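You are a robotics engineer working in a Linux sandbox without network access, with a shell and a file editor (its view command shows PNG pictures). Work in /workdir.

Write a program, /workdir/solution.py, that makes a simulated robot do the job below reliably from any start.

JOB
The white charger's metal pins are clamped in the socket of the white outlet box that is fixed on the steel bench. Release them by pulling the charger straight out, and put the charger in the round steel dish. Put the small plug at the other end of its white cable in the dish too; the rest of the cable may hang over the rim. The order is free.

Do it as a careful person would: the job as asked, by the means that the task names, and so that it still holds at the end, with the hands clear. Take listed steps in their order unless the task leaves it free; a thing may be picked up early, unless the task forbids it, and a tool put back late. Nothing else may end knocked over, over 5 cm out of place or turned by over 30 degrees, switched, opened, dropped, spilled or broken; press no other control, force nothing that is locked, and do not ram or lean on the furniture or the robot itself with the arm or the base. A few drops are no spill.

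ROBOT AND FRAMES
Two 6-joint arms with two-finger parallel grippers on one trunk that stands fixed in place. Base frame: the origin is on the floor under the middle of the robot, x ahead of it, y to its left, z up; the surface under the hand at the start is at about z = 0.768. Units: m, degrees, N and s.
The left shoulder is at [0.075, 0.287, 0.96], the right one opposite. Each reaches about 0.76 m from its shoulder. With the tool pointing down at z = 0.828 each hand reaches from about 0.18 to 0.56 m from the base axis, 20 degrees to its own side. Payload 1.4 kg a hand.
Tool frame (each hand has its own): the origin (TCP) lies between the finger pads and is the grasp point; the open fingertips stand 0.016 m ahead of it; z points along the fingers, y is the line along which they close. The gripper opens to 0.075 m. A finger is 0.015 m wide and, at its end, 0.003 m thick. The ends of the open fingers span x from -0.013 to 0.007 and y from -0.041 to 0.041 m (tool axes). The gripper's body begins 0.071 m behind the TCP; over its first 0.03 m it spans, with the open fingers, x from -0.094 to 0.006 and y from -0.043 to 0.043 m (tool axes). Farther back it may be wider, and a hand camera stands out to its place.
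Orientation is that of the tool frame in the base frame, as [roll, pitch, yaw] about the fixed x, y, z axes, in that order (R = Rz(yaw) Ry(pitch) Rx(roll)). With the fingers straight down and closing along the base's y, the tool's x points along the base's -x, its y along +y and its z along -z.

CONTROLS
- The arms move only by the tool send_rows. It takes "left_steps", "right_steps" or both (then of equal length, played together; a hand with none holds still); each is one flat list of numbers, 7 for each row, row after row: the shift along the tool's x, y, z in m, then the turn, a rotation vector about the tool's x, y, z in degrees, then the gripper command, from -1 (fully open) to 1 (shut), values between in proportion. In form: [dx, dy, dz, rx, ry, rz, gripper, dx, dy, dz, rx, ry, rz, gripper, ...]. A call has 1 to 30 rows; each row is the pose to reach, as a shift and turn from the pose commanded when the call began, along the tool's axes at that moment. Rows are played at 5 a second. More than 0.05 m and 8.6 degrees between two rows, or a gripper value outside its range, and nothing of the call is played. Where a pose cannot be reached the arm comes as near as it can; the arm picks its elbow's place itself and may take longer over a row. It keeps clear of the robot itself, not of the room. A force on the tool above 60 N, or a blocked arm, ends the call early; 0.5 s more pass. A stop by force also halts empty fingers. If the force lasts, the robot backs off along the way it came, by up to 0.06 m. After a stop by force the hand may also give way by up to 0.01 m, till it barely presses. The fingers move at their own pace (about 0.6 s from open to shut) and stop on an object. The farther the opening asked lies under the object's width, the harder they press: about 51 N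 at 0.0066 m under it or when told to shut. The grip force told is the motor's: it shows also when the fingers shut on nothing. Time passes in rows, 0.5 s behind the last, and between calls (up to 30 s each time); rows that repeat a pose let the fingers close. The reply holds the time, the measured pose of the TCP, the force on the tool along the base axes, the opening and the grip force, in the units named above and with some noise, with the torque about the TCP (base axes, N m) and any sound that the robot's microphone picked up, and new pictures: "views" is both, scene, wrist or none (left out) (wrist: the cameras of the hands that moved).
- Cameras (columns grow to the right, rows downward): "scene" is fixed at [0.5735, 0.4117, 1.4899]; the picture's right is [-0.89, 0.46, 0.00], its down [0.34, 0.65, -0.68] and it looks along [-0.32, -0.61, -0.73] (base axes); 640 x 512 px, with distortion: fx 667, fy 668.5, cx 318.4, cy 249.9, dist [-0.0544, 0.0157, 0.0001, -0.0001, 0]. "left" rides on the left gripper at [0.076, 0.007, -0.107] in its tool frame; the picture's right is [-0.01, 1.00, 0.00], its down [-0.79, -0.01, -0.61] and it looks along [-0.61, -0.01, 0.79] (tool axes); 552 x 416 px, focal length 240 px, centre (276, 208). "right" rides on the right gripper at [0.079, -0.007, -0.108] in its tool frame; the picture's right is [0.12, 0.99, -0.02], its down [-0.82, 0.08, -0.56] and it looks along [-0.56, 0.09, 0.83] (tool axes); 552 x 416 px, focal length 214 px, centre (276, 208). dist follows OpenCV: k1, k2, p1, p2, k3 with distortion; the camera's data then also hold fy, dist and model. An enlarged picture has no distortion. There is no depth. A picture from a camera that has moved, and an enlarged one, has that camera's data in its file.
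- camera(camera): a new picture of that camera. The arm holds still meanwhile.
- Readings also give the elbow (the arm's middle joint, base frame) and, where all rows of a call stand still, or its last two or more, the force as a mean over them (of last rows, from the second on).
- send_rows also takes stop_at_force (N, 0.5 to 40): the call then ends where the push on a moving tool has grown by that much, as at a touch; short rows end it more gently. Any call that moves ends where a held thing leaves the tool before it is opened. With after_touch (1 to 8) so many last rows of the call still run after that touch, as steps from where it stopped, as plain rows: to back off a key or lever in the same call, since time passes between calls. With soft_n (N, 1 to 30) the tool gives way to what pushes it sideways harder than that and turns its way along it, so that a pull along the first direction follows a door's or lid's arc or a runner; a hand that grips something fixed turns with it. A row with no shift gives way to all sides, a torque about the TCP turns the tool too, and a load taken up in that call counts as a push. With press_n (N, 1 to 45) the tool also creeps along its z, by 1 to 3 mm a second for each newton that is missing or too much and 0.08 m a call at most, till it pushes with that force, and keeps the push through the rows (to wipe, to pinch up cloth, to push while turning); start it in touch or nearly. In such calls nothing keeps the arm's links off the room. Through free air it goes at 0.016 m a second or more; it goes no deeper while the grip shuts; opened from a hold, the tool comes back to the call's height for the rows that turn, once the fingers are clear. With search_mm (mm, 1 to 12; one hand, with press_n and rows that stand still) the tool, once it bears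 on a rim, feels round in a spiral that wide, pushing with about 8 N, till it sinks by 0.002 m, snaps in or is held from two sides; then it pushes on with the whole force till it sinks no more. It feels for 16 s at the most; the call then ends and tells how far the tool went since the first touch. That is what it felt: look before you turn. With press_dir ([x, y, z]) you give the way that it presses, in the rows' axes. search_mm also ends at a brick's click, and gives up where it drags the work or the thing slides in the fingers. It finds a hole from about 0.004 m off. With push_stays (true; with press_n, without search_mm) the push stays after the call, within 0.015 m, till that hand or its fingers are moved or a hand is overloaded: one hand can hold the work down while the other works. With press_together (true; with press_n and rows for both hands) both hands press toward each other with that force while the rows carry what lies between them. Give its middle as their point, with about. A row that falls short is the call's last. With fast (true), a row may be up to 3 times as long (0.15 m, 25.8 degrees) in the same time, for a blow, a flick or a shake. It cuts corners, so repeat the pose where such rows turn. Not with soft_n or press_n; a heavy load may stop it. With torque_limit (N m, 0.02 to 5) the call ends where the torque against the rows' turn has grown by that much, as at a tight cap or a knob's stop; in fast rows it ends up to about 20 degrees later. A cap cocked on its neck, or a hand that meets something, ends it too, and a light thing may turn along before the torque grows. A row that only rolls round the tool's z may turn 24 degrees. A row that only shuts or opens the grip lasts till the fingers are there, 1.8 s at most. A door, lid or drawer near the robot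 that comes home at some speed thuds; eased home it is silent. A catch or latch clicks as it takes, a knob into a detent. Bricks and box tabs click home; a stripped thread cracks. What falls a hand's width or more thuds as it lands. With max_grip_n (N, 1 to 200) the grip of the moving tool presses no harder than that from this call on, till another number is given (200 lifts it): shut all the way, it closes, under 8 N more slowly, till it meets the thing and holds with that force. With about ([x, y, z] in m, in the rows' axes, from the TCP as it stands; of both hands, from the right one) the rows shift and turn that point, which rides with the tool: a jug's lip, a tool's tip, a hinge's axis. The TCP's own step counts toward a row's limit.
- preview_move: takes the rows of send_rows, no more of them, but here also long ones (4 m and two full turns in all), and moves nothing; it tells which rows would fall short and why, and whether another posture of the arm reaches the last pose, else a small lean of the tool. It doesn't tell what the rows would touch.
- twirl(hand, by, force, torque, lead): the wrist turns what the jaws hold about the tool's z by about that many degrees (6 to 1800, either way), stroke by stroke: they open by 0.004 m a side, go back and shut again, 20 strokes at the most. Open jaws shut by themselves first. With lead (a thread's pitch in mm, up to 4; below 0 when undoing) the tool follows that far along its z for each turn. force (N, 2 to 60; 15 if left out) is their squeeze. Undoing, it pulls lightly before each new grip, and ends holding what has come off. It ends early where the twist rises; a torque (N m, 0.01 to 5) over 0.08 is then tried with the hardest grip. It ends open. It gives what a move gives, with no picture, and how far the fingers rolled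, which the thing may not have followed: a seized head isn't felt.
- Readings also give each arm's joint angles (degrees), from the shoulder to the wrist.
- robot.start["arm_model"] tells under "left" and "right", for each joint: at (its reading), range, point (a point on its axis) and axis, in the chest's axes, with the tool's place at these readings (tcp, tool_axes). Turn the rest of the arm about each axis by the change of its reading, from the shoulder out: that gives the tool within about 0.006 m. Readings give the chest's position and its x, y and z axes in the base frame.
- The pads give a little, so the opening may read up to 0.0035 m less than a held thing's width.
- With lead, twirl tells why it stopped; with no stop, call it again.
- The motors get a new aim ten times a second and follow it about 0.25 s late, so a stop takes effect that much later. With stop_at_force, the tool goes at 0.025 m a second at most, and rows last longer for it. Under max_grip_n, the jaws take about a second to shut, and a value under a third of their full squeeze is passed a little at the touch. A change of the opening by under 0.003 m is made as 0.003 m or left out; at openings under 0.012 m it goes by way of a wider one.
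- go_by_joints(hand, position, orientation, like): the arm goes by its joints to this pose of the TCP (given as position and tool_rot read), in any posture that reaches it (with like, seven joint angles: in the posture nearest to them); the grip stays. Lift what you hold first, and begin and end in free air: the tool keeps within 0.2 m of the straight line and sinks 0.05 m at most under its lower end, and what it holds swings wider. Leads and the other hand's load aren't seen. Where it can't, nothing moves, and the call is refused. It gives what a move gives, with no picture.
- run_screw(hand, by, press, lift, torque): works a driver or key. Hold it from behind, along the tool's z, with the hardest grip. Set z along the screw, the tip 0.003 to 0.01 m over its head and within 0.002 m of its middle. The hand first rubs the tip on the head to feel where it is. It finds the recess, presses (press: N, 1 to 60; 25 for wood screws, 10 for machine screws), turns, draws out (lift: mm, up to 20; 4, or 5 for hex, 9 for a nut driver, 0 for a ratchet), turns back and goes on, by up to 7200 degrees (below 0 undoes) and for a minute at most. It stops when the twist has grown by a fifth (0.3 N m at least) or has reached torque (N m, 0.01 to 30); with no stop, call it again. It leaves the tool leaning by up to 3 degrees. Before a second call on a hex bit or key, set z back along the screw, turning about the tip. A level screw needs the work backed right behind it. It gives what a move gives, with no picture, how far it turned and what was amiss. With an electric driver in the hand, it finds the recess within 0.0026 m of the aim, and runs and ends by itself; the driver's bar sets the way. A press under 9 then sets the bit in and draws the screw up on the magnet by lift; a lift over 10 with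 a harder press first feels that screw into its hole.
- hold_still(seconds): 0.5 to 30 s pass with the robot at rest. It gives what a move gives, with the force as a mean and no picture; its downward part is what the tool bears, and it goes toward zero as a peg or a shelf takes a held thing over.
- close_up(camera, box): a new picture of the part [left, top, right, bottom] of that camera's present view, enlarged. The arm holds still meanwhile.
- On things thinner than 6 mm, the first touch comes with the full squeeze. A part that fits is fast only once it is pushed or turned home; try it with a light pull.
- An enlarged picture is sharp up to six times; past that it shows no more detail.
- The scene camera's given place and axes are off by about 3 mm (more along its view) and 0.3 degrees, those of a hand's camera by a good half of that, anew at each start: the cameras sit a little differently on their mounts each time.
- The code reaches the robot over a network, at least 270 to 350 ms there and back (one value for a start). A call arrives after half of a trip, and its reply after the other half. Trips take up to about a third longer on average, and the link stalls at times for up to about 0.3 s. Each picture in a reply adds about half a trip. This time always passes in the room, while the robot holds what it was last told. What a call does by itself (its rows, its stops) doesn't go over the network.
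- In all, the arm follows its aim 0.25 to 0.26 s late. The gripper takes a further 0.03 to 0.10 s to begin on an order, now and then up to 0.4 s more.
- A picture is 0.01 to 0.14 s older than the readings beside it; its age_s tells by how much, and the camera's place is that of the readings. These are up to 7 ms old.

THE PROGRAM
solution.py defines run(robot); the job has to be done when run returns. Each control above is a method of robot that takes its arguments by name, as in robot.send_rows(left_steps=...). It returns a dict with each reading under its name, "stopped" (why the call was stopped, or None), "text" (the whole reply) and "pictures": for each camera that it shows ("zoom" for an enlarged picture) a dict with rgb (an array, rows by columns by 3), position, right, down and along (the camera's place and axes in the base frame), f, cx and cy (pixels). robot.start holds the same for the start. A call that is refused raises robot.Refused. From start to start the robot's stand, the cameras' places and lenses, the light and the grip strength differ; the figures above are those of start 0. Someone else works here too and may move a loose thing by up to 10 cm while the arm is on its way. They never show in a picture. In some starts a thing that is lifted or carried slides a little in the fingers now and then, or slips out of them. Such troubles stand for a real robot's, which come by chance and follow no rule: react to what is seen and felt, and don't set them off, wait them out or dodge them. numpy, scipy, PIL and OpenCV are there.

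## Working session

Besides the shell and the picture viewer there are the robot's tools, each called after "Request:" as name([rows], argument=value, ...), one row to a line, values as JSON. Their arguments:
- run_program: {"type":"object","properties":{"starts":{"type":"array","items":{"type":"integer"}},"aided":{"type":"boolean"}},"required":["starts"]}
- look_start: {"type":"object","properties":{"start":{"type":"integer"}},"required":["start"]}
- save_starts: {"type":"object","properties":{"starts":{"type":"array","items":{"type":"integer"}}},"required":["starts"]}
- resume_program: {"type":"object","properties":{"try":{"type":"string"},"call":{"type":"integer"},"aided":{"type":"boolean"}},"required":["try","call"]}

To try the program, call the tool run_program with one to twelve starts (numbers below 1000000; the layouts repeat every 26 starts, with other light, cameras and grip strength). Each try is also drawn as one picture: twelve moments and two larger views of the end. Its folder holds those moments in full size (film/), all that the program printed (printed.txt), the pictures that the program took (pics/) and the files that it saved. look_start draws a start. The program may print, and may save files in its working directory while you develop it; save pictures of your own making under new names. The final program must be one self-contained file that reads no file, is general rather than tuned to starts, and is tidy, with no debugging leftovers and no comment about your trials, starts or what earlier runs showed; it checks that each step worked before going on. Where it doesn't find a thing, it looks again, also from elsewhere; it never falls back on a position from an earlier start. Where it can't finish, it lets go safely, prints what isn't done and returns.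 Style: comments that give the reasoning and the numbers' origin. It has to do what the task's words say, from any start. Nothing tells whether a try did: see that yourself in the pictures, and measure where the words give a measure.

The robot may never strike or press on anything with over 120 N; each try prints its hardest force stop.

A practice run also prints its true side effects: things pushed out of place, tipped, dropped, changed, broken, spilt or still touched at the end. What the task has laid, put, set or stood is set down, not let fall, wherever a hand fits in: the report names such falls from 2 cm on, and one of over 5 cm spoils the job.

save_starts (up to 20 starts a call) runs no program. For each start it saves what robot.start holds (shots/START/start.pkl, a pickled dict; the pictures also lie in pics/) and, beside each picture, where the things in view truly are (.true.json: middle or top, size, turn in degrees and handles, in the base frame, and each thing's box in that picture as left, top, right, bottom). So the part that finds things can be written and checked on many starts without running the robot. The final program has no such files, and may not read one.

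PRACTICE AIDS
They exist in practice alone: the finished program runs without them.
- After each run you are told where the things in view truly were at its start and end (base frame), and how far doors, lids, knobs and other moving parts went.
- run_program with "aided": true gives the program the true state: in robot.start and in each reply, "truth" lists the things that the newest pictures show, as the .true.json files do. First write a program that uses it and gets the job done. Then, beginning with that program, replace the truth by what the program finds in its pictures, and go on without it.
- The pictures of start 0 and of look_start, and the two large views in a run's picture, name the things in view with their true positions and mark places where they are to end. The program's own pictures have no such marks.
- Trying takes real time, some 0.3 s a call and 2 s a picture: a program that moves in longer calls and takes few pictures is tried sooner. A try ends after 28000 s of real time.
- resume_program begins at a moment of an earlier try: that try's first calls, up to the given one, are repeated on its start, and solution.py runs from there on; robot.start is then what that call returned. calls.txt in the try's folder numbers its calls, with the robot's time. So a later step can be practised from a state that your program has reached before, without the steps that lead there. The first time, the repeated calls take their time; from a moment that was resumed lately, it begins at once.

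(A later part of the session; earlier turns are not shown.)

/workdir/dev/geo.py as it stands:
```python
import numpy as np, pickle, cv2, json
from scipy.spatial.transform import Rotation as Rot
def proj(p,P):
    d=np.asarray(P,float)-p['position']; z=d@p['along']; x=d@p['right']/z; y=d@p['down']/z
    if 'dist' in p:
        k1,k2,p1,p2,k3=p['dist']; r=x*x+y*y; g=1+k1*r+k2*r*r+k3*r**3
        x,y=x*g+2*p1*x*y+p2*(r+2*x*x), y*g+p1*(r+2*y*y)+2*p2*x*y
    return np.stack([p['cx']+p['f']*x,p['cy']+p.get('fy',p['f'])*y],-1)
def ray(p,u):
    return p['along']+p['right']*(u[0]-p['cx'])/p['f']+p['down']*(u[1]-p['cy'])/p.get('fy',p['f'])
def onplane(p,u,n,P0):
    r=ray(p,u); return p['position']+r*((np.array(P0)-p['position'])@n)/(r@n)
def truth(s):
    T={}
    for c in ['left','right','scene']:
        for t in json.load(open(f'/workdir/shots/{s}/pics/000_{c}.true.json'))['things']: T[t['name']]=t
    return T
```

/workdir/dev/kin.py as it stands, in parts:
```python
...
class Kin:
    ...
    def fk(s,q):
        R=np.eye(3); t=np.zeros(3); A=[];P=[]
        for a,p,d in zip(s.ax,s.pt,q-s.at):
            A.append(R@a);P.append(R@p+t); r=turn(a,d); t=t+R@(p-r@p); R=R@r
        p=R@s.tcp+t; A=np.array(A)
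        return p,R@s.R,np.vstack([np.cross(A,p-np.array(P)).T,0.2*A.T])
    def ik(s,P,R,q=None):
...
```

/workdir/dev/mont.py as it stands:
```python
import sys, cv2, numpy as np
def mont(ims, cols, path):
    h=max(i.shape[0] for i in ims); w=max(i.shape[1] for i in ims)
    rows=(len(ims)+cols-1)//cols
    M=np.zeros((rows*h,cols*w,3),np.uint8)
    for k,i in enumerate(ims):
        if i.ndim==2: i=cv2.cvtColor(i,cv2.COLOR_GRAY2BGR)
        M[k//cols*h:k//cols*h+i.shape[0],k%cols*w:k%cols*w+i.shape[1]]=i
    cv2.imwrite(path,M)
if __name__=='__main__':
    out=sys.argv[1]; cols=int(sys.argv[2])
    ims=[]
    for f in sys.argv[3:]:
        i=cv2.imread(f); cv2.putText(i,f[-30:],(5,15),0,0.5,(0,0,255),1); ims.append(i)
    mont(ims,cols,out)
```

```bash
cd /workdir; head -22 runs/004_start25/printed.txt | cut -c1-170; echo; head -30 runs/004_start14/printed.txt | tail -26| cut -c1-170; echo; head -32 runs/004_start13/printed.txt | tail -28 | cut -c1-170;  python3 dev/mont.py dev/m.png 3 $(ls runs/004_start14/pics/*zoom.png | tail -6)
```

```text
1  left t 3.3 [0.2745 0.4173 0.9984] err [-5.5 -2.7 -1.6] [-0.1  0.8  0.1] [-2.7, -1.8, -2.2] 0.075 0.0 None
2  right t 6.6 [ 0.2789 -0.3213  1.0008] err [-1.1 -1.3  0.8] [-0.6  0.3 -0.1] [1.9, 1.0, 1.5] 0.075 0.1 None
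5 pre right t 11.9 [0.3531 0.0571 0.8939] err [ 2.1 -0.3  6.9] [ 0.7 -0.5 -0.6] [-3.0, -3.8, -0.6] 0.075 0.0 None
6 pre right t 13.5 [0.3512 0.0579 0.8878] err [0.2 0.5 0.8] [ 0.1 -0.1  0. ] [-1.9, -2.9, -0.5] 0.075 0.1 None
7 at right t 16.1 [0.3344 0.0381 0.8185] err [-0.5 -0.2 -8.5] [-0.7  0.6  0.2] [3.5, 4.3, -1.0] 0.075 0.1 None
8 at right t 17.8 [0.3351 0.039  0.8272] err [0.2 0.7 0.2] [0.  0.  0.2] [2.6, 2.7, -1.6] 0.075 0.0 None
9 at right t 19.4 [0.3349 0.0385 0.8267] err [-0.   0.2 -0.3] [-0.1  0.1  0.1] [2.7, 3.7, -0.8] 0.075 0.1 None
10 shut right t 21.4 [0.3377 0.0362 0.8271] err [ 2.8 -2.3  0.4] [-0.3 -0.7  0.1] [0.8, 0.4, 1.5] 0.0386 52.0 None
   TRUE [('charger', [0.332, 0.036, 0.821], 141.0, 89, [0.807, 0.834]), ('ng plug', [0.482, -0.014, 0.772], -128.0, 90, [0.768, 0.775]), ('ts dish', [0.474, -0.114, 0.788
12 pull right t 23.3 [0.338  0.0369 0.8264] err [-7.4 -8.5 -0.7] [-1.5  1.3  0. ] [-4.0, -6.3, 0.8] 0.0384 51.6 None
13 pull right t 24.8 [0.339  0.0372 0.8259] err [-6.7 -8.9 -0.5] [-1.8  1.5  0.2] [-7.7, -11.4, -0.3] 0.0382 50.2 None
14 pull right t 26.2 [0.339  0.0378 0.8262] err [-7.7 -8.6  0.3] [-1.8  1.9  0.9] [-7.3, -12.3, 0.1] 0.0381 48.1 None
15 pull right t 27.7 [0.3395 0.0381 0.8266] err [-7.2 -8.9  0.4] [-1.7  1.7  0.8] [-7.5, -12.6, -0.6] 0.0376 46.5 None
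   TRUE [('charger', [0.333, 0.036, 0.819], 140.0, 93, [0.803, 0.834]), ('ng plug', [0.482, -0.014, 0.772], -128.0, 90, [0.768, 0.775]), ('ts dish', [0.474, -0.114, 0.788
17  right t 30.2 [0.3407 0.0374 0.8338] err [  1.2  -0.7 -52.8] [-0.4  0.2 -0.2] [-9.1, -15.9, -21.0] 0.0372 44.6 None
   TRUE [('charger', [0.334, 0.036, 0.822], 138.0, 87, [0.807, 0.837]), ('ng plug', [0.482, -0.014, 0.772], -128.0, 90, [0.768, 0.775]), ('ts dish', [0.474, -0.114, 0.788
tilt 15
19 over right t 33.8 [ 0.4893 -0.0868  0.9296] err [15.3 27.2 61.6] [ 9.8 -7.7 -0.9] [0.2, 0.5, 0.0] 0.0 40.3 stopped in row 9 (right hand): the held thing left the tool;
20 over right t 35.9 [ 0.4755 -0.1113  0.8753] err [1.5 2.7 7.3] [ 0.7 -0.9 -0.1] [-1.0, 0.2, 1.4] 0.0 40.3 None
21 low right t 38.1 [ 0.4708 -0.1143  0.8131] err [-3.2 -0.3  0.1] [ 0.1  0.4 -0. ] [0.9, -0.1, 1.5] 0.0 40.1 None
22 down right t 39.2 [ 0.4707 -0.1142  0.8085] err [-0.1  0.1 -0.6] [-0.   0.1 -0. ] [0.0, 0.5, 1.0] 0.0 40.5 None
23 down right t 40.2 [ 0.4708 -0.1151  0.8041] err [ 0.1 -0.9 -0.4] [-0.1 -0.  -0. ] [-3.2, -0.2, 2.1] 0.0 40.3 None

7 at left t 16.0 [ 0.402  -0.1072  0.8353] err [-2.2 -0.1  1.3] [-0.1  0.2 -0.4] [-2.5, 4.5, -0.2] 0.0749 0.0 None
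8 at left t 17.7 [ 0.4031 -0.1087  0.8339] err [-1.1 -1.6 -0.1] [-0.   0.2 -0.3] [-3.9, 3.7, 0.3] 0.0749 0.1 None
9 at left t 19.3 [ 0.4039 -0.1083  0.8337] err [-0.3 -1.2 -0.3] [-0.1  0.2 -0.1] [-3.0, 3.5, -0.1] 0.0749 0.0 None
10 shut left t 21.6 [ 0.4024 -0.1098  0.8338] err [-1.5 -1.5  0.1] [-0.2  0.2 -0.2] [-0.6, 1.3, 1.4] 0.0378 54.0 None
   TRUE [('charger', [0.41, -0.113, 0.828], -140.0, 90, [0.814, 0.841]), ('ng plug', [0.441, 0.075, 0.779], -3.0, 90, [0.775, 0.782]), ('ts dish', [0.581, 0.001, 0.796], 
12 pull left t 23.8 [ 0.4015 -0.1098  0.8332] err [ 6.8 -9.2 -0.6] [-1.6 -1.2  0.1] [5.0, -7.4, -0.3] 0.0378 54.1 None
13 pull left t 25.3 [ 0.4008 -0.1093  0.8325] err [ 7.  -8.7 -0.7] [-1.8 -1.4  0.1] [8.9, -9.9, 0.2] 0.0378 53.6 None
14 pull left t 26.8 [ 0.3996 -0.1088  0.8328] err [ 6.5 -8.7  0.3] [-1.9 -1.3 -0.2] [13.5, -15.2, -4.3] 0.0374 51.8 None
15 pull left t 28.2 [ 0.3748 -0.0784  0.8332] err [-17.1  21.2   0.4] [4.4 3.7 0.3] [1.2, -3.5, -0.6] 0.0374 51.3 None
   TRUE [('charger', [0.383, -0.081, 0.826], -138.0, 86, [0.81, 0.842]), ('ng plug', [0.441, 0.075, 0.779], -4.0, 90, [0.775, 0.782]), ('ts dish', [0.581, 0.001, 0.796], 
17  left t 30.6 [ 0.3708 -0.073   0.8842] err [-4.   5.4 -9. ] [1.6 1.  0.1] [0.4, 0.1, -2.8] 0.0374 51.6 None
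   TRUE [('charger', [0.38, -0.075, 0.878], -138.0, 84, [0.861, 0.895]), ('ng plug', [0.441, 0.075, 0.779], -4.0, 90, [0.775, 0.782]), ('ts dish', [0.581, 0.001, 0.796], 
tilt 40
19 over left t 34.2 [ 0.5814 -0.0026  0.8893] err [ 0.4 -3.6 14.3] [-0.5 -1.  -0.5] [-6.4, 3.0, -1.5] 0.0374 51.6 None
20 over left t 35.9 [ 0.5818 -0.0005  0.8789] err [ 0.8 -1.5  3.9] [-0.2 -0.4 -0.1] [-0.3, 0.6, 0.5] 0.0374 51.6 None
21 low left t 38.0 [0.5797 0.0022 0.8189] err [-1.3  1.2 -1.1] [0.3 0.7 0.1] [-3.8, 1.8, 0.9] 0.0374 52.1 None
22 down left t 39.1 [0.5807 0.0015 0.8163] err [ 1.  -0.7  1.4] [-0.1 -0.2 -0. ] [5.0, -3.1, 0.8] 0.0374 51.5 None
23 down left t 40.2 [0.5817 0.0007 0.8142] err [ 1.  -0.8  1.9] [-0.1 -0.3 -0. ] [0.1, -0.8, 1.5] 0.0374 51.5 None
24 down left t 41.3 [0.5823 0.0007 0.811 ] err [0.6 0.  0.8] [-0.  -0.1  0. ] [-2.4, 1.0, 3.0] 0.0374 51.0 None
25 down left t 42.5 [0.5834 0.0001 0.8109] err [ 1.1 -0.6  3.9] [-0.2 -0.3  0.1] [-5.1, 2.2, 3.1] 0.0374 51.2 None
26 down left t 43.7 [ 0.5842 -0.0005  0.8103] err [ 0.8 -0.6  3.4] [-0.1 -0.3 -0. ] [-4.2, 0.9, 3.5] 0.0374 51.3 None
27 down left t 44.8 [ 0.5853 -0.0009  0.8106] err [ 1.1 -0.4  4.3] [-0.2 -0.3  0. ] [2.8, -1.5, 4.4] 0.0374 51.3 None
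28 down left t 45.8 [ 0.5864 -0.0016  0.8103] err [ 1.1 -0.7  3.7] [-0.2 -0.3 -0. ] [-0.2, -0.5, 4.5] 0.0374 51.6 None
29 down left t 46.9 [ 0.5876 -0.0021  0.8101] err [ 1.2 -0.5  3.8] [-0.2 -0.3 -0. ] [-4.1, 0.6, 6.4] 0.0374 51.3 None
   TRUE [('charger', [0.594, -0.008, 0.806], -118.0, 87, [0.791, 0.821]), ('ng plug', [0.441, 0.075, 0.779], -6.0, 90, [0.775, 0.782]), ('ts dish', [0.581, 0.001, 0.796],
31  left t 49.3 [ 0.5904 -0.0006  0.8105] err [2.8 1.5 0.4] [ 0.1 -0.5  0.4] [0.1, 0.3, 5.0] 0.0504 0.0 None

7 at left t 14.8 [0.5529 0.3018 0.8267] err [ 0.9  1.7 -8.3] [0.6 0.7 0.5] [7.2, 0.4, 0.6] 0.075 0.1 None
8 at left t 16.4 [0.5521 0.3016 0.83  ] err [ 0.1  1.5 -5. ] [0.5 0.3 0. ] [7.4, -0.1, -1.7] 0.075 0.1 None
9 at left t 18.1 [0.552  0.3013 0.8304] err [ 0.   1.2 -4.6] [0.4 0.4 0. ] [6.2, 0.4, -2.9] 0.075 0.0 None
10 shut left t 24.7 [0.5521 0.3074 0.83  ] err [ 0.1  6.1 -0.4] [ 0.9 -0.2  1.1] [13.7, 1.7, -3.5] 0.0621 51.9 None
   TRUE [('charger', [0.549, 0.301, 0.828], 93.0, 90, [0.815, 0.841]), ('ng plug', [0.647, 0.162, 0.779], 175.0, 90, [0.776, 0.782]), ('ts dish', [0.531, 0.094, 0.797], 9
12 pull left t 26.9 [0.554  0.3071 0.8283] err [-10.1  -0.7  -1.7] [-0.3  1.6 -0. ] [-12.5, 1.5, -5.0] 0.0621 52.1 None
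13 pull left t 28.6 [0.5571 0.3072 0.8275] err [-8.9 -0.3 -0.8] [-0.4  2.1  0.1] [-12.6, 2.2, -4.7] 0.0618 52.0 None
14 pull left t 30.2 [0.5611 0.3069 0.8266] err [-8.  -0.7 -0.9] [-0.5  2.1  0.2] [-12.7, 3.1, -3.7] 0.0615 51.8 None
15 pull left t 31.9 [0.5673 0.3067 0.826 ] err [-5.8 -0.6 -0.6] [-0.7  2.  -0.1] [-11.6, 2.7, -4.3] 0.0612 52.2 None
   TRUE [('charger', [0.551, 0.302, 0.826], 96.0, 94, [0.81, 0.841]), ('ng plug', [0.647, 0.162, 0.779], 175.0, 90, [0.776, 0.782]), ('ts dish', [0.531, 0.094, 0.797], 92
17  left t 33.6 [0.5683 0.3068 0.828 ] err [  1.    0.1 -58. ] [-0.1  0.1  0.2] [-11.9, 3.6, -12.3] 0.0611 51.8 None
   TRUE [('charger', [0.551, 0.303, 0.826], 96.0, 93, [0.81, 0.841]), ('ng plug', [0.647, 0.162, 0.779], 175.0, 90, [0.776, 0.782]), ('ts dish', [0.531, 0.094, 0.797], 92
tilt 15
19 over left t 36.8 [0.556  0.3033 0.8257] err [ 25.  209.3 -50.3] [ 6.1  2.9 24. ] [-3.2, 4.5, -1.4] 0.0693 5.3 stopped in row 9 (left hand): the force on the tool passe
20 over left t 39.3 [0.5612 0.2965 0.8286] err [ 30.2 202.5 -47.4] [10.8  1.2 23.1] [-8.9, 2.2, -0.2] 0.0642 0.0 stopped in row 9 (left hand): the force on the tool passe
21 low left t 42.4 [0.5606 0.2696 0.8318] err [ 29.6 175.6  10.8] [13.4 -1.4 17.2] [3.5, 41.6, 0.9] 0.0403 52.1 None
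22 down left t 43.4 [0.5607 0.2693 0.8315] err [ 0.1 -0.3  3.7] [ 0.   0.1 -0.1] [7.4, 41.5, 1.6] 0.0403 52.5 None
23 down left t 44.5 [0.5608 0.269  0.8314] err [ 0.1 -0.3  3.9] [-0.  -0.  -0.2] [10.6, 41.3, 3.6] 0.0403 52.3 None
24 down left t 45.6 [0.5609 0.2688 0.831 ] err [ 0.1 -0.2  3.6] [ 0.1 -0.  -0.1] [8.7, 43.3, 3.9] 0.0403 52.2 None
25 down left t 46.6 [0.5611 0.2685 0.8309] err [ 0.2 -0.3  3.9] [-0.   0.  -0.2] [12.9, 42.1, 6.5] 0.0404 52.0 None
26 down left t 47.7 [0.5613 0.2683 0.8308] err [ 0.2 -0.2  3.9] [ 0.1 -0.  -0.3] [13.2, 42.4, 7.2] 0.0404 52.1 None
27 down left t 48.7 [0.5615 0.2681 0.8304] err [ 0.2 -0.2  3.6] [ 0.1 -0.  -0.2] [14.6, 42.2, 8.6] 0.0404 52.5 None
28 down left t 49.8 [0.5615 0.2678 0.8303] err [ 0.  -0.3  3.9] [ 0.   0.  -0.2] [18.2, 42.0, 10.6] 0.0404 52.0 None
29 down left t 50.8 [0.5616 0.2678 0.8304] err [0.1 0.  4.1] [ 0.  -0.3 -0.1] [21.6, 40.2, 13.9] 0.0404 51.6 None
   TRUE [('charger', [0.554, 0.297, 0.828], 87.0, 90, [0.813, 0.842]), ('ng plug', [0.647, 0.162, 0.779], 175.0, 90, [0.776, 0.782]), ('ts dish', [0.531, 0.094, 0.797], 9
31  left t 53.2 [0.5602 0.2658 0.8246] err [-1.4 -2.  -5.8] [ 8.7 -0.6 -2. ] [0.1, 37.7, 4.9] 0.0527 16.5 None
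32  left t 55.9 [0.5601 0.27   0.8346] err [ -0.1   4.2 -80. ] [-3.5  3.7 -0.4] [-8.0, 32.5, -18.9] 0.0522 13.8 None
   TRUE [('charger', [0.555, 0.296, 0.829], 85.0, 87, [0.814, 0.845]), ('ng plug', [0.647, 0.162, 0.779], 175.0, 90, [0.776, 0.782]), ('ts dish', [0.531, 0.094, 0.797], 9
```

View /workdir/dev/m.png

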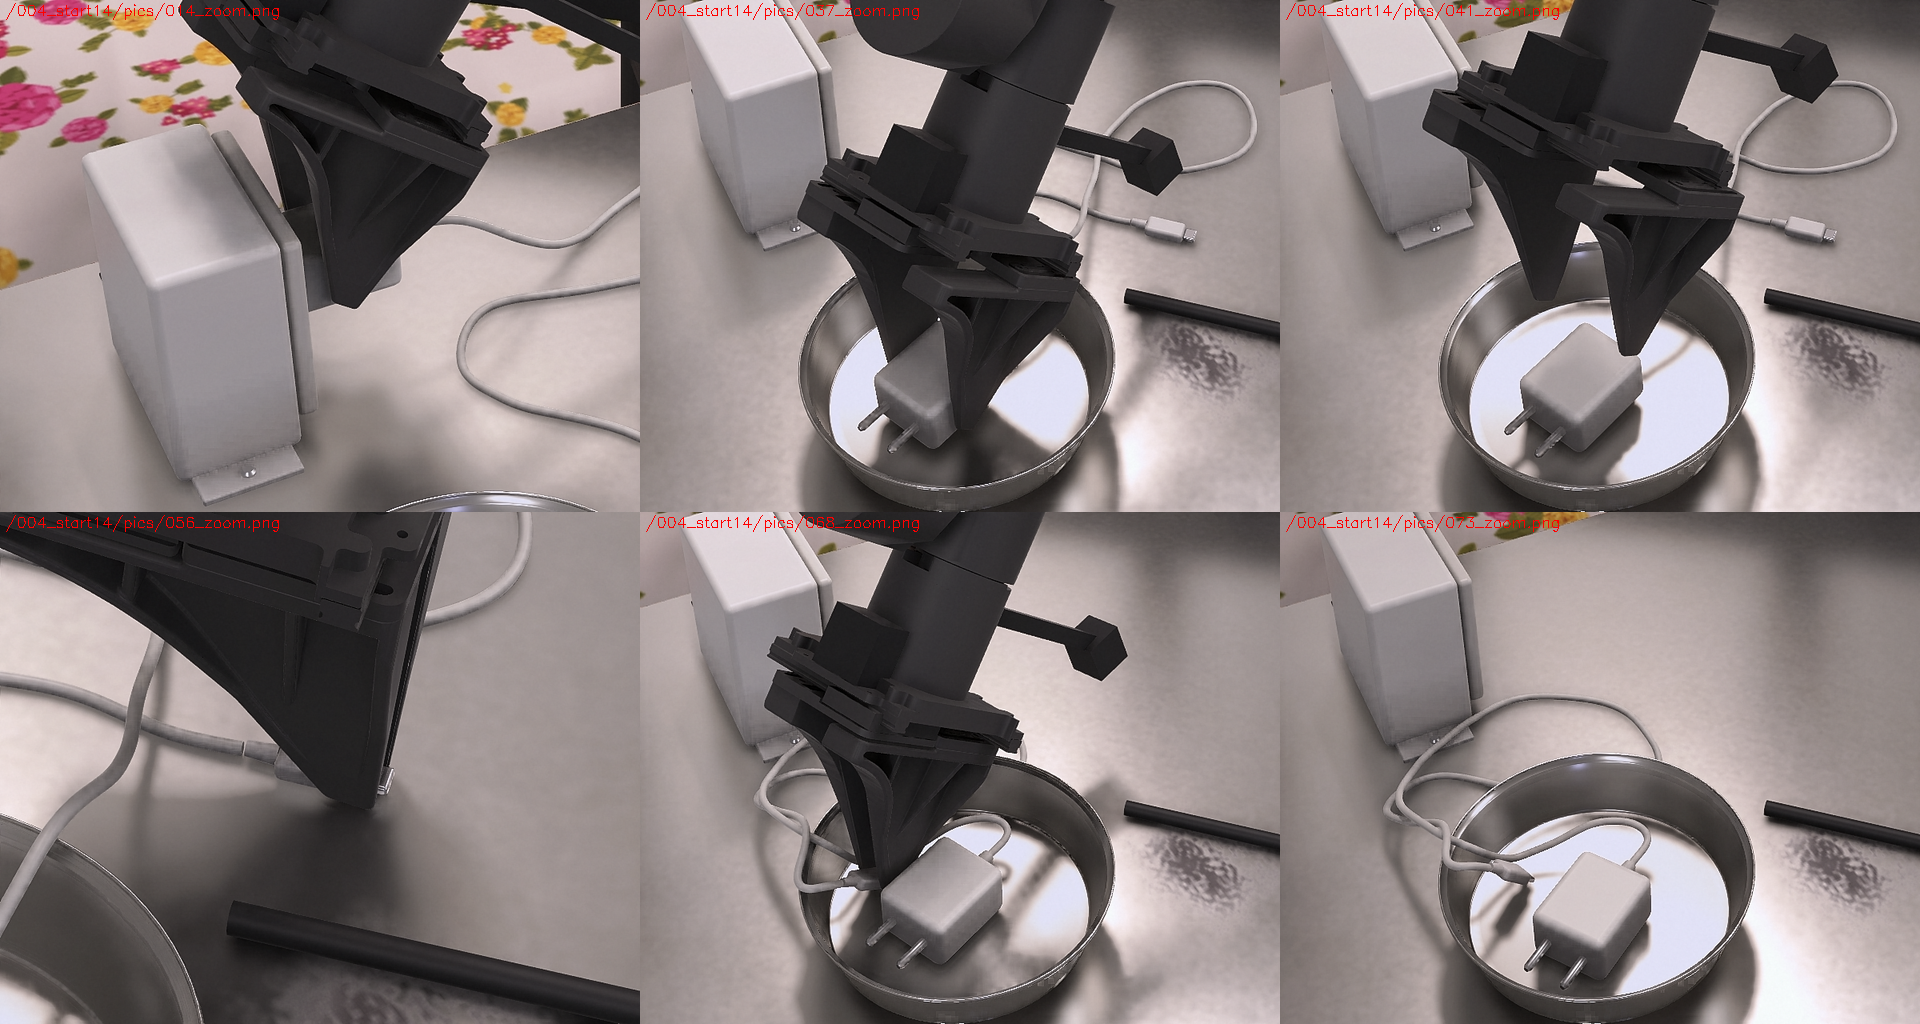

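```bash
cd /workdir && cat > dev/comp.py <<'E'
import sys; sys.path.insert(0,'dev')
from geo import *; from kin import *
np.set_printoptions(precision=2,suppress=True,linewidth=220)
def go(run,h,a,b):
    L=pickle.load(open(f'runs/{run}/log.pkl','rb')); k=Kin(L[0][2],h)
    P=np.array(L[0][2][h+'_position']); R=Rot.from_euler('xyz',L[0][2][h+'_tool_rot'],degrees=True).as_matrix()
    for i,(n,arg,r) in enumerate(L[:b]):
        if h+'_steps' in arg and n=='send_rows':
            row=arg[h+'_steps'][-7:]; P=P+R@row[:3]; R=R@Rot.from_rotvec(row[3:6],degrees=True).as_matrix()
            q=np.array(r[h+'_joint angles'])[k.u]; qc,m=k.ik(P,R,q); p,_,J=k.fk(q); J[3:]/=0.2
            tau=J.T@np.r_[r[h+'_contact_force'],r[h+'_moment']]
            if i>=a: print(i,'dq',q-qc,'tau',tau,'dp',(p-P)*1000,r[h+'_contact_force'],r[h+'_moment'],int(m))
if __name__=='__main__':
    go('004_start25','right',0,18); print(); go('004_start14','left',0,32); print(); go('004_start13','left',0,18)
E
python3 dev/comp.py; python3 dev/mont.py dev/m.png 3 $(ls runs/004_start13/pics/01*.png | head -3) $(ls runs/004_start25/pics/0[12]*.png | head -3)
```

```text
2 dq [ 0.12  0.07 -0.19  0.4   0.64  0.08] tau [ 0.23 -0.2  -0.74 -0.41 -0.15  0.07] dp [-1.02 -1.24  0.65] [1.9, 1.0, 1.5] [-0.03, 0.03, -0.03] 16
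5 dq [-0.33 -0.74  0.55 -0.05  0.13  0.3 ] tau [-0.09  0.54  1.42  1.14  0.05  0.03] dp [ 1.18 -2.95  3.07] [-3.0, -3.8, -0.6] [0.02, -0.05, -0.05] 33
6 dq [-0.29 -0.85  0.48  0.03  0.13  0.33] tau [-0.21  0.46  1.07  0.84  0.07  0.03] dp [ 1.03 -2.59  4.23] [-1.9, -2.9, -0.5] [0.01, 0.0, -0.05] 33
7 dq [-0.3   0.65  0.03 -0.02  0.13  0.21] tau [-0.03 -0.36 -1.65 -1.32  0.02  0.03] dp [ 0.9  -2.89 -4.81] [3.5, 4.3, -1.0] [-0.02, 0.0, -0.03] 49
8 dq [-0.17  0.76 -0.37  0.16  0.08  0.05] tau [-0.18  0.15 -0.88 -0.9   0.02  0.04] dp [ 0.98 -1.12 -3.97] [2.6, 2.7, -1.6] [0.04, 0.02, -0.04] 49
9 dq [-0.23  0.88 -0.32  0.19  0.04  0.1 ] tau [ 0.07 -0.32 -1.4  -1.14 -0.01  0.04] dp [ 0.77 -1.85 -5.05] [2.7, 3.7, -0.8] [0.02, -0.04, -0.03] 49
10 dq [-0.43  0.68 -0.12 -0.11  0.74 -0.5 ] tau [-0.07 -0.68 -0.61 -0.18 -0.01 -0.09] dp [ 4.22 -3.98 -4.36] [0.8, 0.4, 1.5] [-0.01, 0.07, 0.09] 49
12 dq [-0.3   0.07  1.04  1.34  0.76 -0.46] tau [-0.3   0.49  2.12  1.63  0.04 -0.12] dp [ -3.8  -12.37  -5.22] [-4.0, -6.3, 0.8] [0.19, -0.04, 0.1] 47
13 dq [-0.37 -0.17  1.58  3.35  0.65 -0.65] tau [-0.49  1.62  4.23  3.    0.01 -0.12] dp [-10.3  -21.09  -6.29] [-7.7, -11.4, -0.3] [0.39, -0.07, 0.1] 45
14 dq [-0.44 -0.39  2.    5.65  0.16 -1.52] tau [-0.72  1.27  3.93  2.88 -0.16 -0.26] dp [-17.63 -29.75  -6.34] [-7.3, -12.3, 0.1] [0.76, 0.02, 0.25] 43
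15 dq [-0.39 -0.54  2.76  7.53 -0.23 -2.37] tau [-0.69  1.64  4.09  2.97 -0.2  -0.31] dp [-25.52 -38.06  -7.81] [-7.5, -12.6, -0.6] [0.77, 0.07, 0.29] 40
17 dq [-0.59  4.61  5.68 -0.12 -0.03 -2.26] tau [-1.15 10.99 10.09  3.85 -0.07 -0.31] dp [-17.53 -31.37 -59.99] [-9.1, -15.9, -21.0] [0.42, 0.36, 0.25] 30

2 dq [ 0.43  0.51 -0.24  0.32  0.51  0.6 ] tau [ 0.16 -0.08 -0.41 -0.26 -0.09  0.04] dp [-0.02 -0.64 -0.71] [1.2, -0.7, 0.7] [0.04, 0.02, 0.02] 16
5 dq [-0.33 -0.86  0.9   0.1   0.34 -0.02] tau [-0.21  0.48  1.6   1.12  0.1   0.02] dp [0.29 5.63 1.4 ] [-3.0, 4.0, -0.3] [0.03, 0.01, 0.05] 71
6 dq [-0.26 -0.62  0.71 -0.25  0.49 -0.09] tau [-0.55  0.62  1.78  1.18  0.24 -0.08] dp [1.56 3.98 1.4 ] [-2.7, 4.8, -0.6] [0.02, -0.08, 0.02] 71
7 dq [-0.2  -0.91  0.96 -0.02  0.2  -0.1 ] tau [-0.51  0.74  1.74  1.11  0.18 -0.07] dp [-0.34  4.28  2.39] [-2.5, 4.5, -0.2] [0.03, -0.02, -0.01] 77
8 dq [-0.12 -0.76  0.6   0.2  -0.18 -0.19] tau [ 0.31  0.53  1.66  1.11 -0.11  0.05] dp [-1.04  2.4   2.82] [-3.9, 3.7, 0.3] [0.0, 0.02, 0.01] 77
9 dq [-0.09 -0.5   0.29  0.44 -0.33 -0.05] tau [ 0.07  0.62  1.53  0.98 -0.06 -0.02] dp [-1.47  1.65  1.83] [-3.0, 3.5, -0.1] [-0.03, 0.01, -0.05] 77
10 dq [ 0.01 -0.5   0.29  0.34 -0.63  0.05] tau [-0.15 -0.54 -0.02  0.13 -0.06  0.02] dp [-2.67  0.16  2.04] [-0.6, 1.3, 1.4] [-0.07, 0.09, -0.05] 77
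12 dq [ 0.1   0.75 -0.82 -1.9  -0.63  0.26] tau [ 0.46 -0.76 -2.63 -1.6  -0.14  0.07] dp [ 4.16 -9.52  2.49] [5.0, -7.4, -0.3] [0.15, 0.15, 0.02] 79
13 dq [ 0.09  2.03 -1.28 -4.92 -0.64  0.34] tau [-0.21 -1.38 -4.12 -2.31  0.   -0.01] dp [ 11.15 -17.88   0.93] [8.9, -9.9, 0.2] [0.27, 0.32, -0.06] 76
14 dq [ 0.09  3.24 -1.59 -8.12 -0.94  0.34] tau [-0.25  0.19 -4.79 -2.82 -0.11  0.08] dp [ 17.26 -26.42   0.26] [13.5, -15.2, -4.3] [0.28, 0.56, -0.11] 72
15 dq [ 0.08  0.58 -0.21 -1.14 -0.74  0.53] tau [ 0.66 -0.28 -1.14 -0.78 -0.27  0.09] dp [ 0.2  -5.28 -1.07] [1.2, -3.5, -0.6] [-0.14, -0.03, -0.01] 68
17 dq [ 0.05  0.86  0.61 -0.35 -0.43  0.33] tau [-0.18  1.26  0.89  0.26  0.01  0.03] dp [ -3.54   1.24 -10.04] [0.4, 0.1, -2.8] [-0.07, 0.04, 0.0] 73
19 dq [ 0.24 -0.18  0.08  0.26 -0.29 -0.12] tau [ 0.4   1.34  2.18  1.63 -0.12  0.01] dp [-2.6  -2.31  0.69] [-6.4, 3.0, -1.5] [-0.02, -0.03, -0.03] 55
20 dq [ 0.32 -0.4  -0.17  0.34 -0.26 -0.22] tau [-0.19 -0.21 -0.01  0.09  0.04 -0.04] dp [-1.9  -3.42  4.45] [-0.3, 0.6, 0.5] [0.02, 0.03, -0.03] 56
21 dq [ 0.31 -0.22 -0.55  1.24 -0.28 -0.06] tau [ 0.21  0.12  0.93  0.84 -0.09  0.03] dp [-3.1  -2.85  3.2 ] [-3.8, 1.8, 0.9] [-0.01, 0.06, -0.01] 61
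22 dq [ 0.31 -0.27 -0.84  1.27 -0.28 -0.06] tau [ 0.14 -1.17 -1.85 -1.21 -0.04 -0.02] dp [-1.84 -3.59  5.4 ] [5.0, -3.1, 0.8] [0.08, 0.11, -0.02] 61
23 dq [ 0.31 -0.33 -0.91  1.2  -0.28 -0.06] tau [ 0.4  -0.88 -0.61 -0.22 -0.13  0.04] dp [-1.13 -4.01  6.56] [0.1, -0.8, 1.5] [0.01, 0.07, -0.01] 60
24 dq [ 0.31 -0.39 -1.07  1.22 -0.28 -0.06] tau [ 0.21 -1.26 -0.23  0.29 -0.08  0.02] dp [-0.31 -4.49  8.14] [-2.4, 1.0, 3.0] [0.03, 0.1, -0.01] 60
25 dq [ 0.31 -0.65 -1.14  1.24 -0.28 -0.05] tau [ 0.41 -0.93  0.55  0.85 -0.14  0.02] dp [ 0.51 -4.98 11.13] [-5.1, 2.2, 3.1] [0.01, 0.06, -0.03] 59
26 dq [ 0.31 -0.99 -1.33  1.48 -0.28 -0.05] tau [ 0.8  -1.31  0.05  0.56 -0.22  0.04] dp [ 1.38 -5.49 15.35] [-4.2, 0.9, 3.5] [0.07, 0.1, -0.01] 59
27 dq [ 0.32 -1.33 -1.37  1.57 -0.28 -0.05] tau [-0.03 -2.91 -2.38 -1.07 -0.04  0.02] dp [ 2.35 -6.06 18.78] [2.8, -1.5, 4.4] [0.02, 0.15, -0.02] 59
28 dq [ 0.32 -1.71 -1.4   1.48 -0.28 -0.05] tau [ 0.3  -2.51 -1.52 -0.44 -0.06  0.02] dp [ 3.77 -6.88 23.03] [-0.2, -0.5, 4.5] [0.09, 0.11, 0.02] 58
29 dq [ 0.32 -1.99 -1.53  1.49 -0.28 -0.05] tau [ 0.91 -3.02 -1.05  0.16 -0.3   0.12] dp [ 5.09 -7.65 26.69] [-4.1, 0.6, 6.4] [0.02, 0.18, 0.01] 58
31 dq [ 0.12 -1.99 -1.43  0.99  0.12 -0.05] tau [-0.19 -2.84 -1.72 -0.53  0.08 -0.03] dp [ 7.85 -5.45 27.17] [0.1, 0.3, 5.0] [0.07, 0.07, 0.0] 58

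2 dq [ 0.36  0.29 -0.43  0.61  0.33  0.51] tau [ 0.25 -0.28 -1.03 -0.57 -0.18  0.04] dp [-0.68 -0.85  0.89] [2.6, -0.9, 2.1] [0.0, 0.04, 0.0] 16
5 dq [-0.36 -1.33  1.75 -0.88 -0.56 -0.6 ] tau [ 0.14  1.81  2.24  1.9  -0.03 -0.06] dp [-1.    2.12  3.62] [-7.7, -0.2, -2.8] [0.01, -0.04, -0.06] 16
6 dq [-0.26 -2.19  3.01 -1.74 -0.53 -0.29] tau [-0.01  0.77  1.2   1.21 -0.01  0.  ] dp [-0.32  1.07  5.57] [-4.8, 0.0, -0.9] [-0.01, 0.02, 0.01] 14
7 dq [-0.25  0.38  0.14 -0.66  0.17  0.01] tau [-0.16 -1.26 -2.3  -1.78  0.04 -0.02] dp [ 1.18  2.6  -3.62] [7.2, 0.4, 0.6] [-0.02, -0.02, -0.02] 37
8 dq [-0.25  1.14 -0.14 -0.82  0.52 -0.09] tau [ 0.04 -0.07 -1.63 -1.68 -0.1   0.06] dp [ 1.59  3.71 -8.47] [7.4, -0.1, -1.7] [-0.09, 0.09, 0.02] 37
9 dq [-0.25  1.82 -0.25 -0.98  0.98 -0.19] tau [-0.22  0.58 -1.03 -1.44  0.05  0.03] dp [  1.29   5.15 -13.52] [6.2, 0.4, -2.9] [-0.02, 0.02, 0.03] 36
10 dq [-0.65  1.67  0.05 -1.22  1.98  0.3 ] tau [-0.92  1.47 -1.51 -1.68  0.35  0.07] dp [  1.31  11.11 -13.52] [13.7, 1.7, -3.5] [0.05, 1.6, 0.18] 36
12 dq [-0.73  0.75  2.01 -0.66  1.68  0.22] tau [-1.01  3.34  4.2   2.43  0.07  0.16] dp [ -8.71  11.08 -15.36] [-12.5, 1.5, -5.0] [-0.23, -0.68, 0.18] 33
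13 dq [-0.81  0.51  2.73  0.96  1.29  0.44] tau [-1.41  3.47  4.18  2.64  0.15  0.17] dp [-17.91  10.52 -17.07] [-12.6, 2.2, -4.7] [-0.28, -0.45, 0.23] 30
14 dq [-0.9   0.4   3.17  2.63  0.89  0.56] tau [-1.88  2.68  3.34  2.29  0.14  0.15] dp [-25.73  10.09 -18.19] [-12.7, 3.1, -3.7] [-0.43, -0.79, 0.24] 25
15 dq [-1.08  0.83  2.92  4.46  0.2   0.37] tau [-1.69  2.74  2.61  1.85 -0.13  0.17] dp [-31.45   9.98 -20.41] [-11.6, 2.7, -4.3] [-0.63, -0.92, 0.24] 17
17 dq [-1.17  8.9  -0.44  0.62  0.1   0.58] tau [-2.23  6.46  4.19  1.6  -0.04  0.21] dp [-21.78  10.28 -77.69] [-11.9, 3.6, -12.3] [-0.72, -1.12, 0.32] -99
```

View /workdir/dev/m.png

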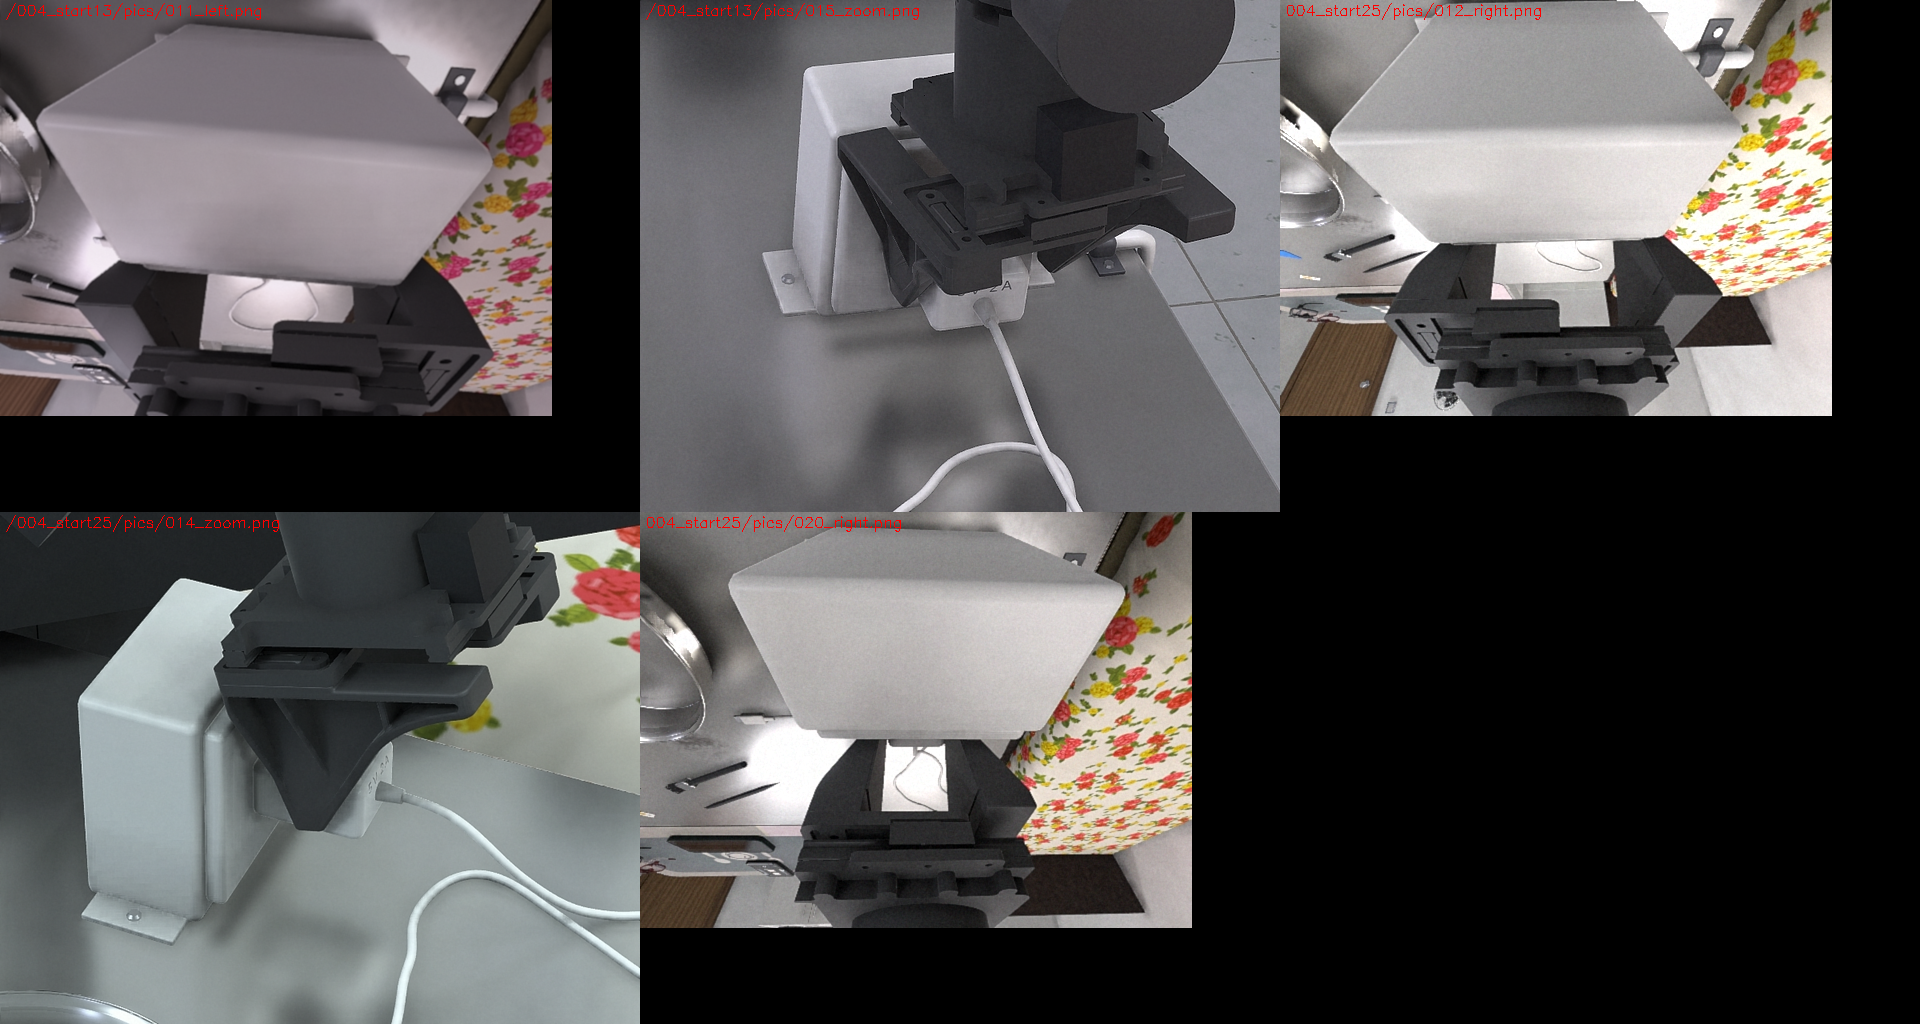

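```bash
cd /workdir && cat > dev/vis.py <<'E'
import cv2
import numpy as np
from scipy.spatial.transform import Rotation

X, Y, Z = np.eye(3)


def unit(v):
    v = np.asarray(v, float)
    return v / np.maximum(np.linalg.norm(v, axis=-1, keepdims=True), 1e-12)


def turn(axis, degrees):
    return cv2.Rodrigues(np.asarray(axis, float) * np.radians(degrees))[0]


class View:
    BINS = 12

    def __init__(self, picture):
        self.grey = picture['rgb'].astype(np.float32).mean(2)
        self.eye = np.array(picture['position'], float)
        self.axes = np.array([picture['right'], picture['down'], picture['along']], float)
        self.focal = np.array([picture['f'], picture.get('fy', picture['f'])])
        self.centre = np.array([picture['cx'], picture['cy']])
        self.dist = picture.get('dist')
        self.size = np.array(self.grey.shape[::-1])
        self.clear = np.ones(self.grey.shape, np.uint8)
        smooth = cv2.GaussianBlur(self.grey, (0, 0), 1.0)
        self.slope = np.dstack([cv2.Scharr(smooth, -1, 1, 0), cv2.Scharr(smooth, -1, 0, 1)]) / 32
        self.faint = max(3 * np.median(np.linalg.norm(self.slope, axis=2)), 1.0)
        self.fields = {}

    def project(self, points):
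        local = (points - self.eye) @ self.axes.T
        flat = local[..., :2] / np.maximum(local[..., 2:], 1e-3)
        if self.dist is not None:
            r2 = np.minimum((flat ** 2).sum(-1, keepdims=True), 2)
            flat = flat * (1 + r2 * (self.dist[0] + r2 * (self.dist[1] + r2 * self.dist[4])))
        return flat * self.focal + self.centre

    def scale(self, point):
        return self.focal[0] / max((point - self.eye) @ self.axes[2], 0.02)

    def index(self, pixels):
        at = np.rint(pixels).astype(int)
        inside = ((at > 1) & (at < self.size - 2)).all(-1)
        at = at * inside[..., None]
        return at[..., 1], at[..., 0], inside & (self.clear[at[..., 1], at[..., 0]] > 0)

    def field(self, slack):
        slack = round(2 ** (round(2 * np.log2(max(slack, 1))) / 2), 1)
        if slack not in self.fields:
            size = np.linalg.norm(self.slope, axis=2)
            whole = np.rint(self.slope * 64).astype(np.int16)
            thin = cv2.Canny(whole[..., 0].copy(), whole[..., 1].copy(), 32 * self.faint, 32 * self.faint, L2gradient=True)
            angle = np.arctan2(self.slope[..., 0], -self.slope[..., 1])
            strength = (thin > 0) * self.clear * size ** 2 / (size ** 2 + self.faint ** 2)
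            layers = []
            for k in range(self.BINS):
                match = strength * np.cos(angle - np.pi * k / self.BINS) ** 16
                layers.append(cv2.GaussianBlur(match.astype(np.float32), (0, 0), slack) * slack * 2.5)
            layers = np.minimum(np.dstack(layers), 1)
            self.fields[slack] = layers - layers.mean(2, keepdims=True)
        return self.fields[slack]

    def response(self, points, tangents, slack):
        pixels = self.project(points)
        way = self.project(points + 0.001 * tangents) - pixels
        k = np.rint(np.arctan2(way[..., 1], way[..., 0]) * self.BINS / np.pi).astype(int) % self.BINS
        rows, columns, shown = self.index(pixels)
        return self.field(slack)[rows, columns, k] * shown, shown

    def sample(self, image, pixels):
        return cv2.remap(image, pixels.astype(np.float32), None, cv2.INTER_LINEAR, borderMode=cv2.BORDER_REPLICATE)

    def nearest_edges(self, points, tangents, reach):
        pixels = self.project(points)
        way = unit(self.project(points + 0.001 * tangents) - pixels)
        normal = way[:, ::-1] * [1, -1]
        steps = np.arange(-np.ceil(2 * reach) - 1, np.ceil(2 * reach) + 1.1, 0.5)
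        slope = self.sample(self.slope, pixels[:, None] + steps[:, None] * normal[:, None])
        across = np.abs((slope * normal[:, None]).sum(2))
        size2 = (slope ** 2).sum(2) + 1e-9
        good = across ** 2 / (across ** 2 + self.faint ** 2) * (across ** 2 / size2) ** 6
        good[:, 1:-1] *= (across[:, 1:-1] >= across[:, :-2]) & (across[:, 1:-1] > across[:, 2:])
        good[:, [0, -1]] = 0
        good *= np.exp(-0.5 * (steps / reach) ** 2)
        return pixels, normal, steps[good.argmax(1)], good.max(1) * self.index(pixels)[2]


class Blocks:
    def __init__(self, blocks, spacing):
        """blocks: (x0, x1, half width, z0, z1, radius, weight of outline, weight of crease)"""
        self.limits = np.array([[[b[0], -b[2], b[3]], [b[1], b[2], b[4]]] for b in blocks])
        rows = []
        for number, ((low, high), block) in enumerate(zip(self.limits, blocks)):
            radius = block[5]
            for k in range(3):
                along, one, other = np.roll(np.eye(3), -k, 0)
                half = (high - low) / 2 - radius
                count = int(round(2 * half[k] / spacing))
                for first in (one, -one):
                    for second in (other, -other):
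                        for share in (np.arange(count) + 0.5) / max(count, 1) * 2 - 1:
                            point = (low + high) / 2 + half * (first + second + share * along)
                            rows.append([*point, *along, *first, *second, radius, number, *block[6:]])
        rows = np.array(rows)
        self.core, self.along, self.first, self.second = np.split(rows[:, :12], 4, 1)
        self.radius, self.owner, self.outline_weight, self.crease_weight = rows[:, 12:].T

    def edges(self, eye):
        sight = unit(eye - self.core)
        a, b = (self.first * sight).sum(1, keepdims=True), (self.second * sight).sum(1, keepdims=True)
        crease = (a > 0) & (b > 0)
        outward = unit(np.where(crease, self.first + self.second, self.first * np.abs(b) + self.second * np.abs(a)))
        points = self.core + self.radius[:, None] * outward
        weights = np.where(crease[:, 0], self.crease_weight, self.outline_weight) * ((a > 0) | (b > 0))[:, 0]
        sight = np.where(np.abs(sight) < 1e-9, 1e-9, sight)
        for number, (low, high) in enumerate(self.limits):
            t = (np.array([low + 0.0004, high - 0.0004])[:, None] - points) / sight
            enter, leave = t.min(0).max(1), t.max(0).min(1)
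            weights = weights * ((self.owner == number) | (leave < np.maximum(enter, 0)))
        seen = weights > 0
        return points[seen], self.along[seen], weights[seen]
E
cat > dev/calib.py <<'E'
import sys; sys.path.insert(0,'dev')
from vis import *; import pickle
from mont import mont
np.set_printoptions(precision=4,suppress=True,linewidth=200)
def zooms(run):
    L=pickle.load(open(f'runs/{run}/log.pkl','rb')); T={t['name']:t for t in L[0][2]['truth']}
    return [r['pictures']['zoom'] for n,a,r in L if n=='close_up'],T
ims=[]
for run,k in [('003_start25',2)]:
    zs,T=zooms(run); v=View(zs[k]); d=T['steel parts dish']; c=np.array(d['centre']); z0,z1=d['foot_top_z']; print(d)
    im=zs[k]['rgb'][...,::-1].copy()
    ang=np.linspace(0,2*np.pi,120,endpoint=False); ring=np.c_[np.cos(ang),np.sin(ang),0*ang]; tan=np.c_[-np.sin(ang),np.cos(ang),0*ang]
    best=[]
    for dx in np.arange(-0.01,0.01,0.0005):
        for dy in np.arange(-0.01,0.01,0.0005):
            R=np.arange(0.066,0.08,0.0004)
            s=v.response(np.array([c[0]+dx,c[1]+dy,z1])+R[:,None,None]*ring,tan,1)[0].mean(1); best.append((s.max(),dx,dy,R[s.argmax()]))
    b=max(best); print(b); c=c+[b[1],b[2],0]
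    R=np.arange(0.04,0.085,0.0003); H=np.arange(0.05,-0.008,-0.0003); out=[]
    far=(ring@(v.eye-c))<0
    for m in (far,~far):
        S=np.array([v.response(np.array([c[0],c[1],z0+h])+R[:,None,None]*ring[m],tan[m],1)[0].mean(1) for h in H])
        out.append(cv2.resize(np.clip(S*400,0,255).astype(np.uint8),None,fx=2.5,fy=2.5))
        for i in range(4):
            a,b=np.unravel_index(S.argmax(),S.shape); print(round(S.max(),2),'h',round(H[a],4),'r',round(R[b],4)); S[max(a-8,0):a+8,max(b-8,0):b+8]=0
mont(out,2,'dev/m.png')
E
python3 dev/calib.py
```

```text
{'name': 'steel parts dish', 'centre': [0.474, -0.114, 0.788], 'size': [0.148, 0.144, 0.039], 'yaw': 140.0, 'tilt': 0, 'foot_top_z': [0.768, 0.807]}
(np.float32(0.5911538), np.float64(0.002500000000000011), np.float64(-0.003999999999999995), np.float64(0.07359999999999996))
0.61 h 0.0134 r 0.0613
0.6 h 0.0107 r 0.0622
0.56 h 0.0383 r 0.0724
0.54 h 0.0359 r 0.0703
0.67 h 0.0389 r 0.0736
0.52 h 0.0365 r 0.073
0.46 h 0.0341 r 0.0715
0.43 h 0.0416 r 0.0745
```

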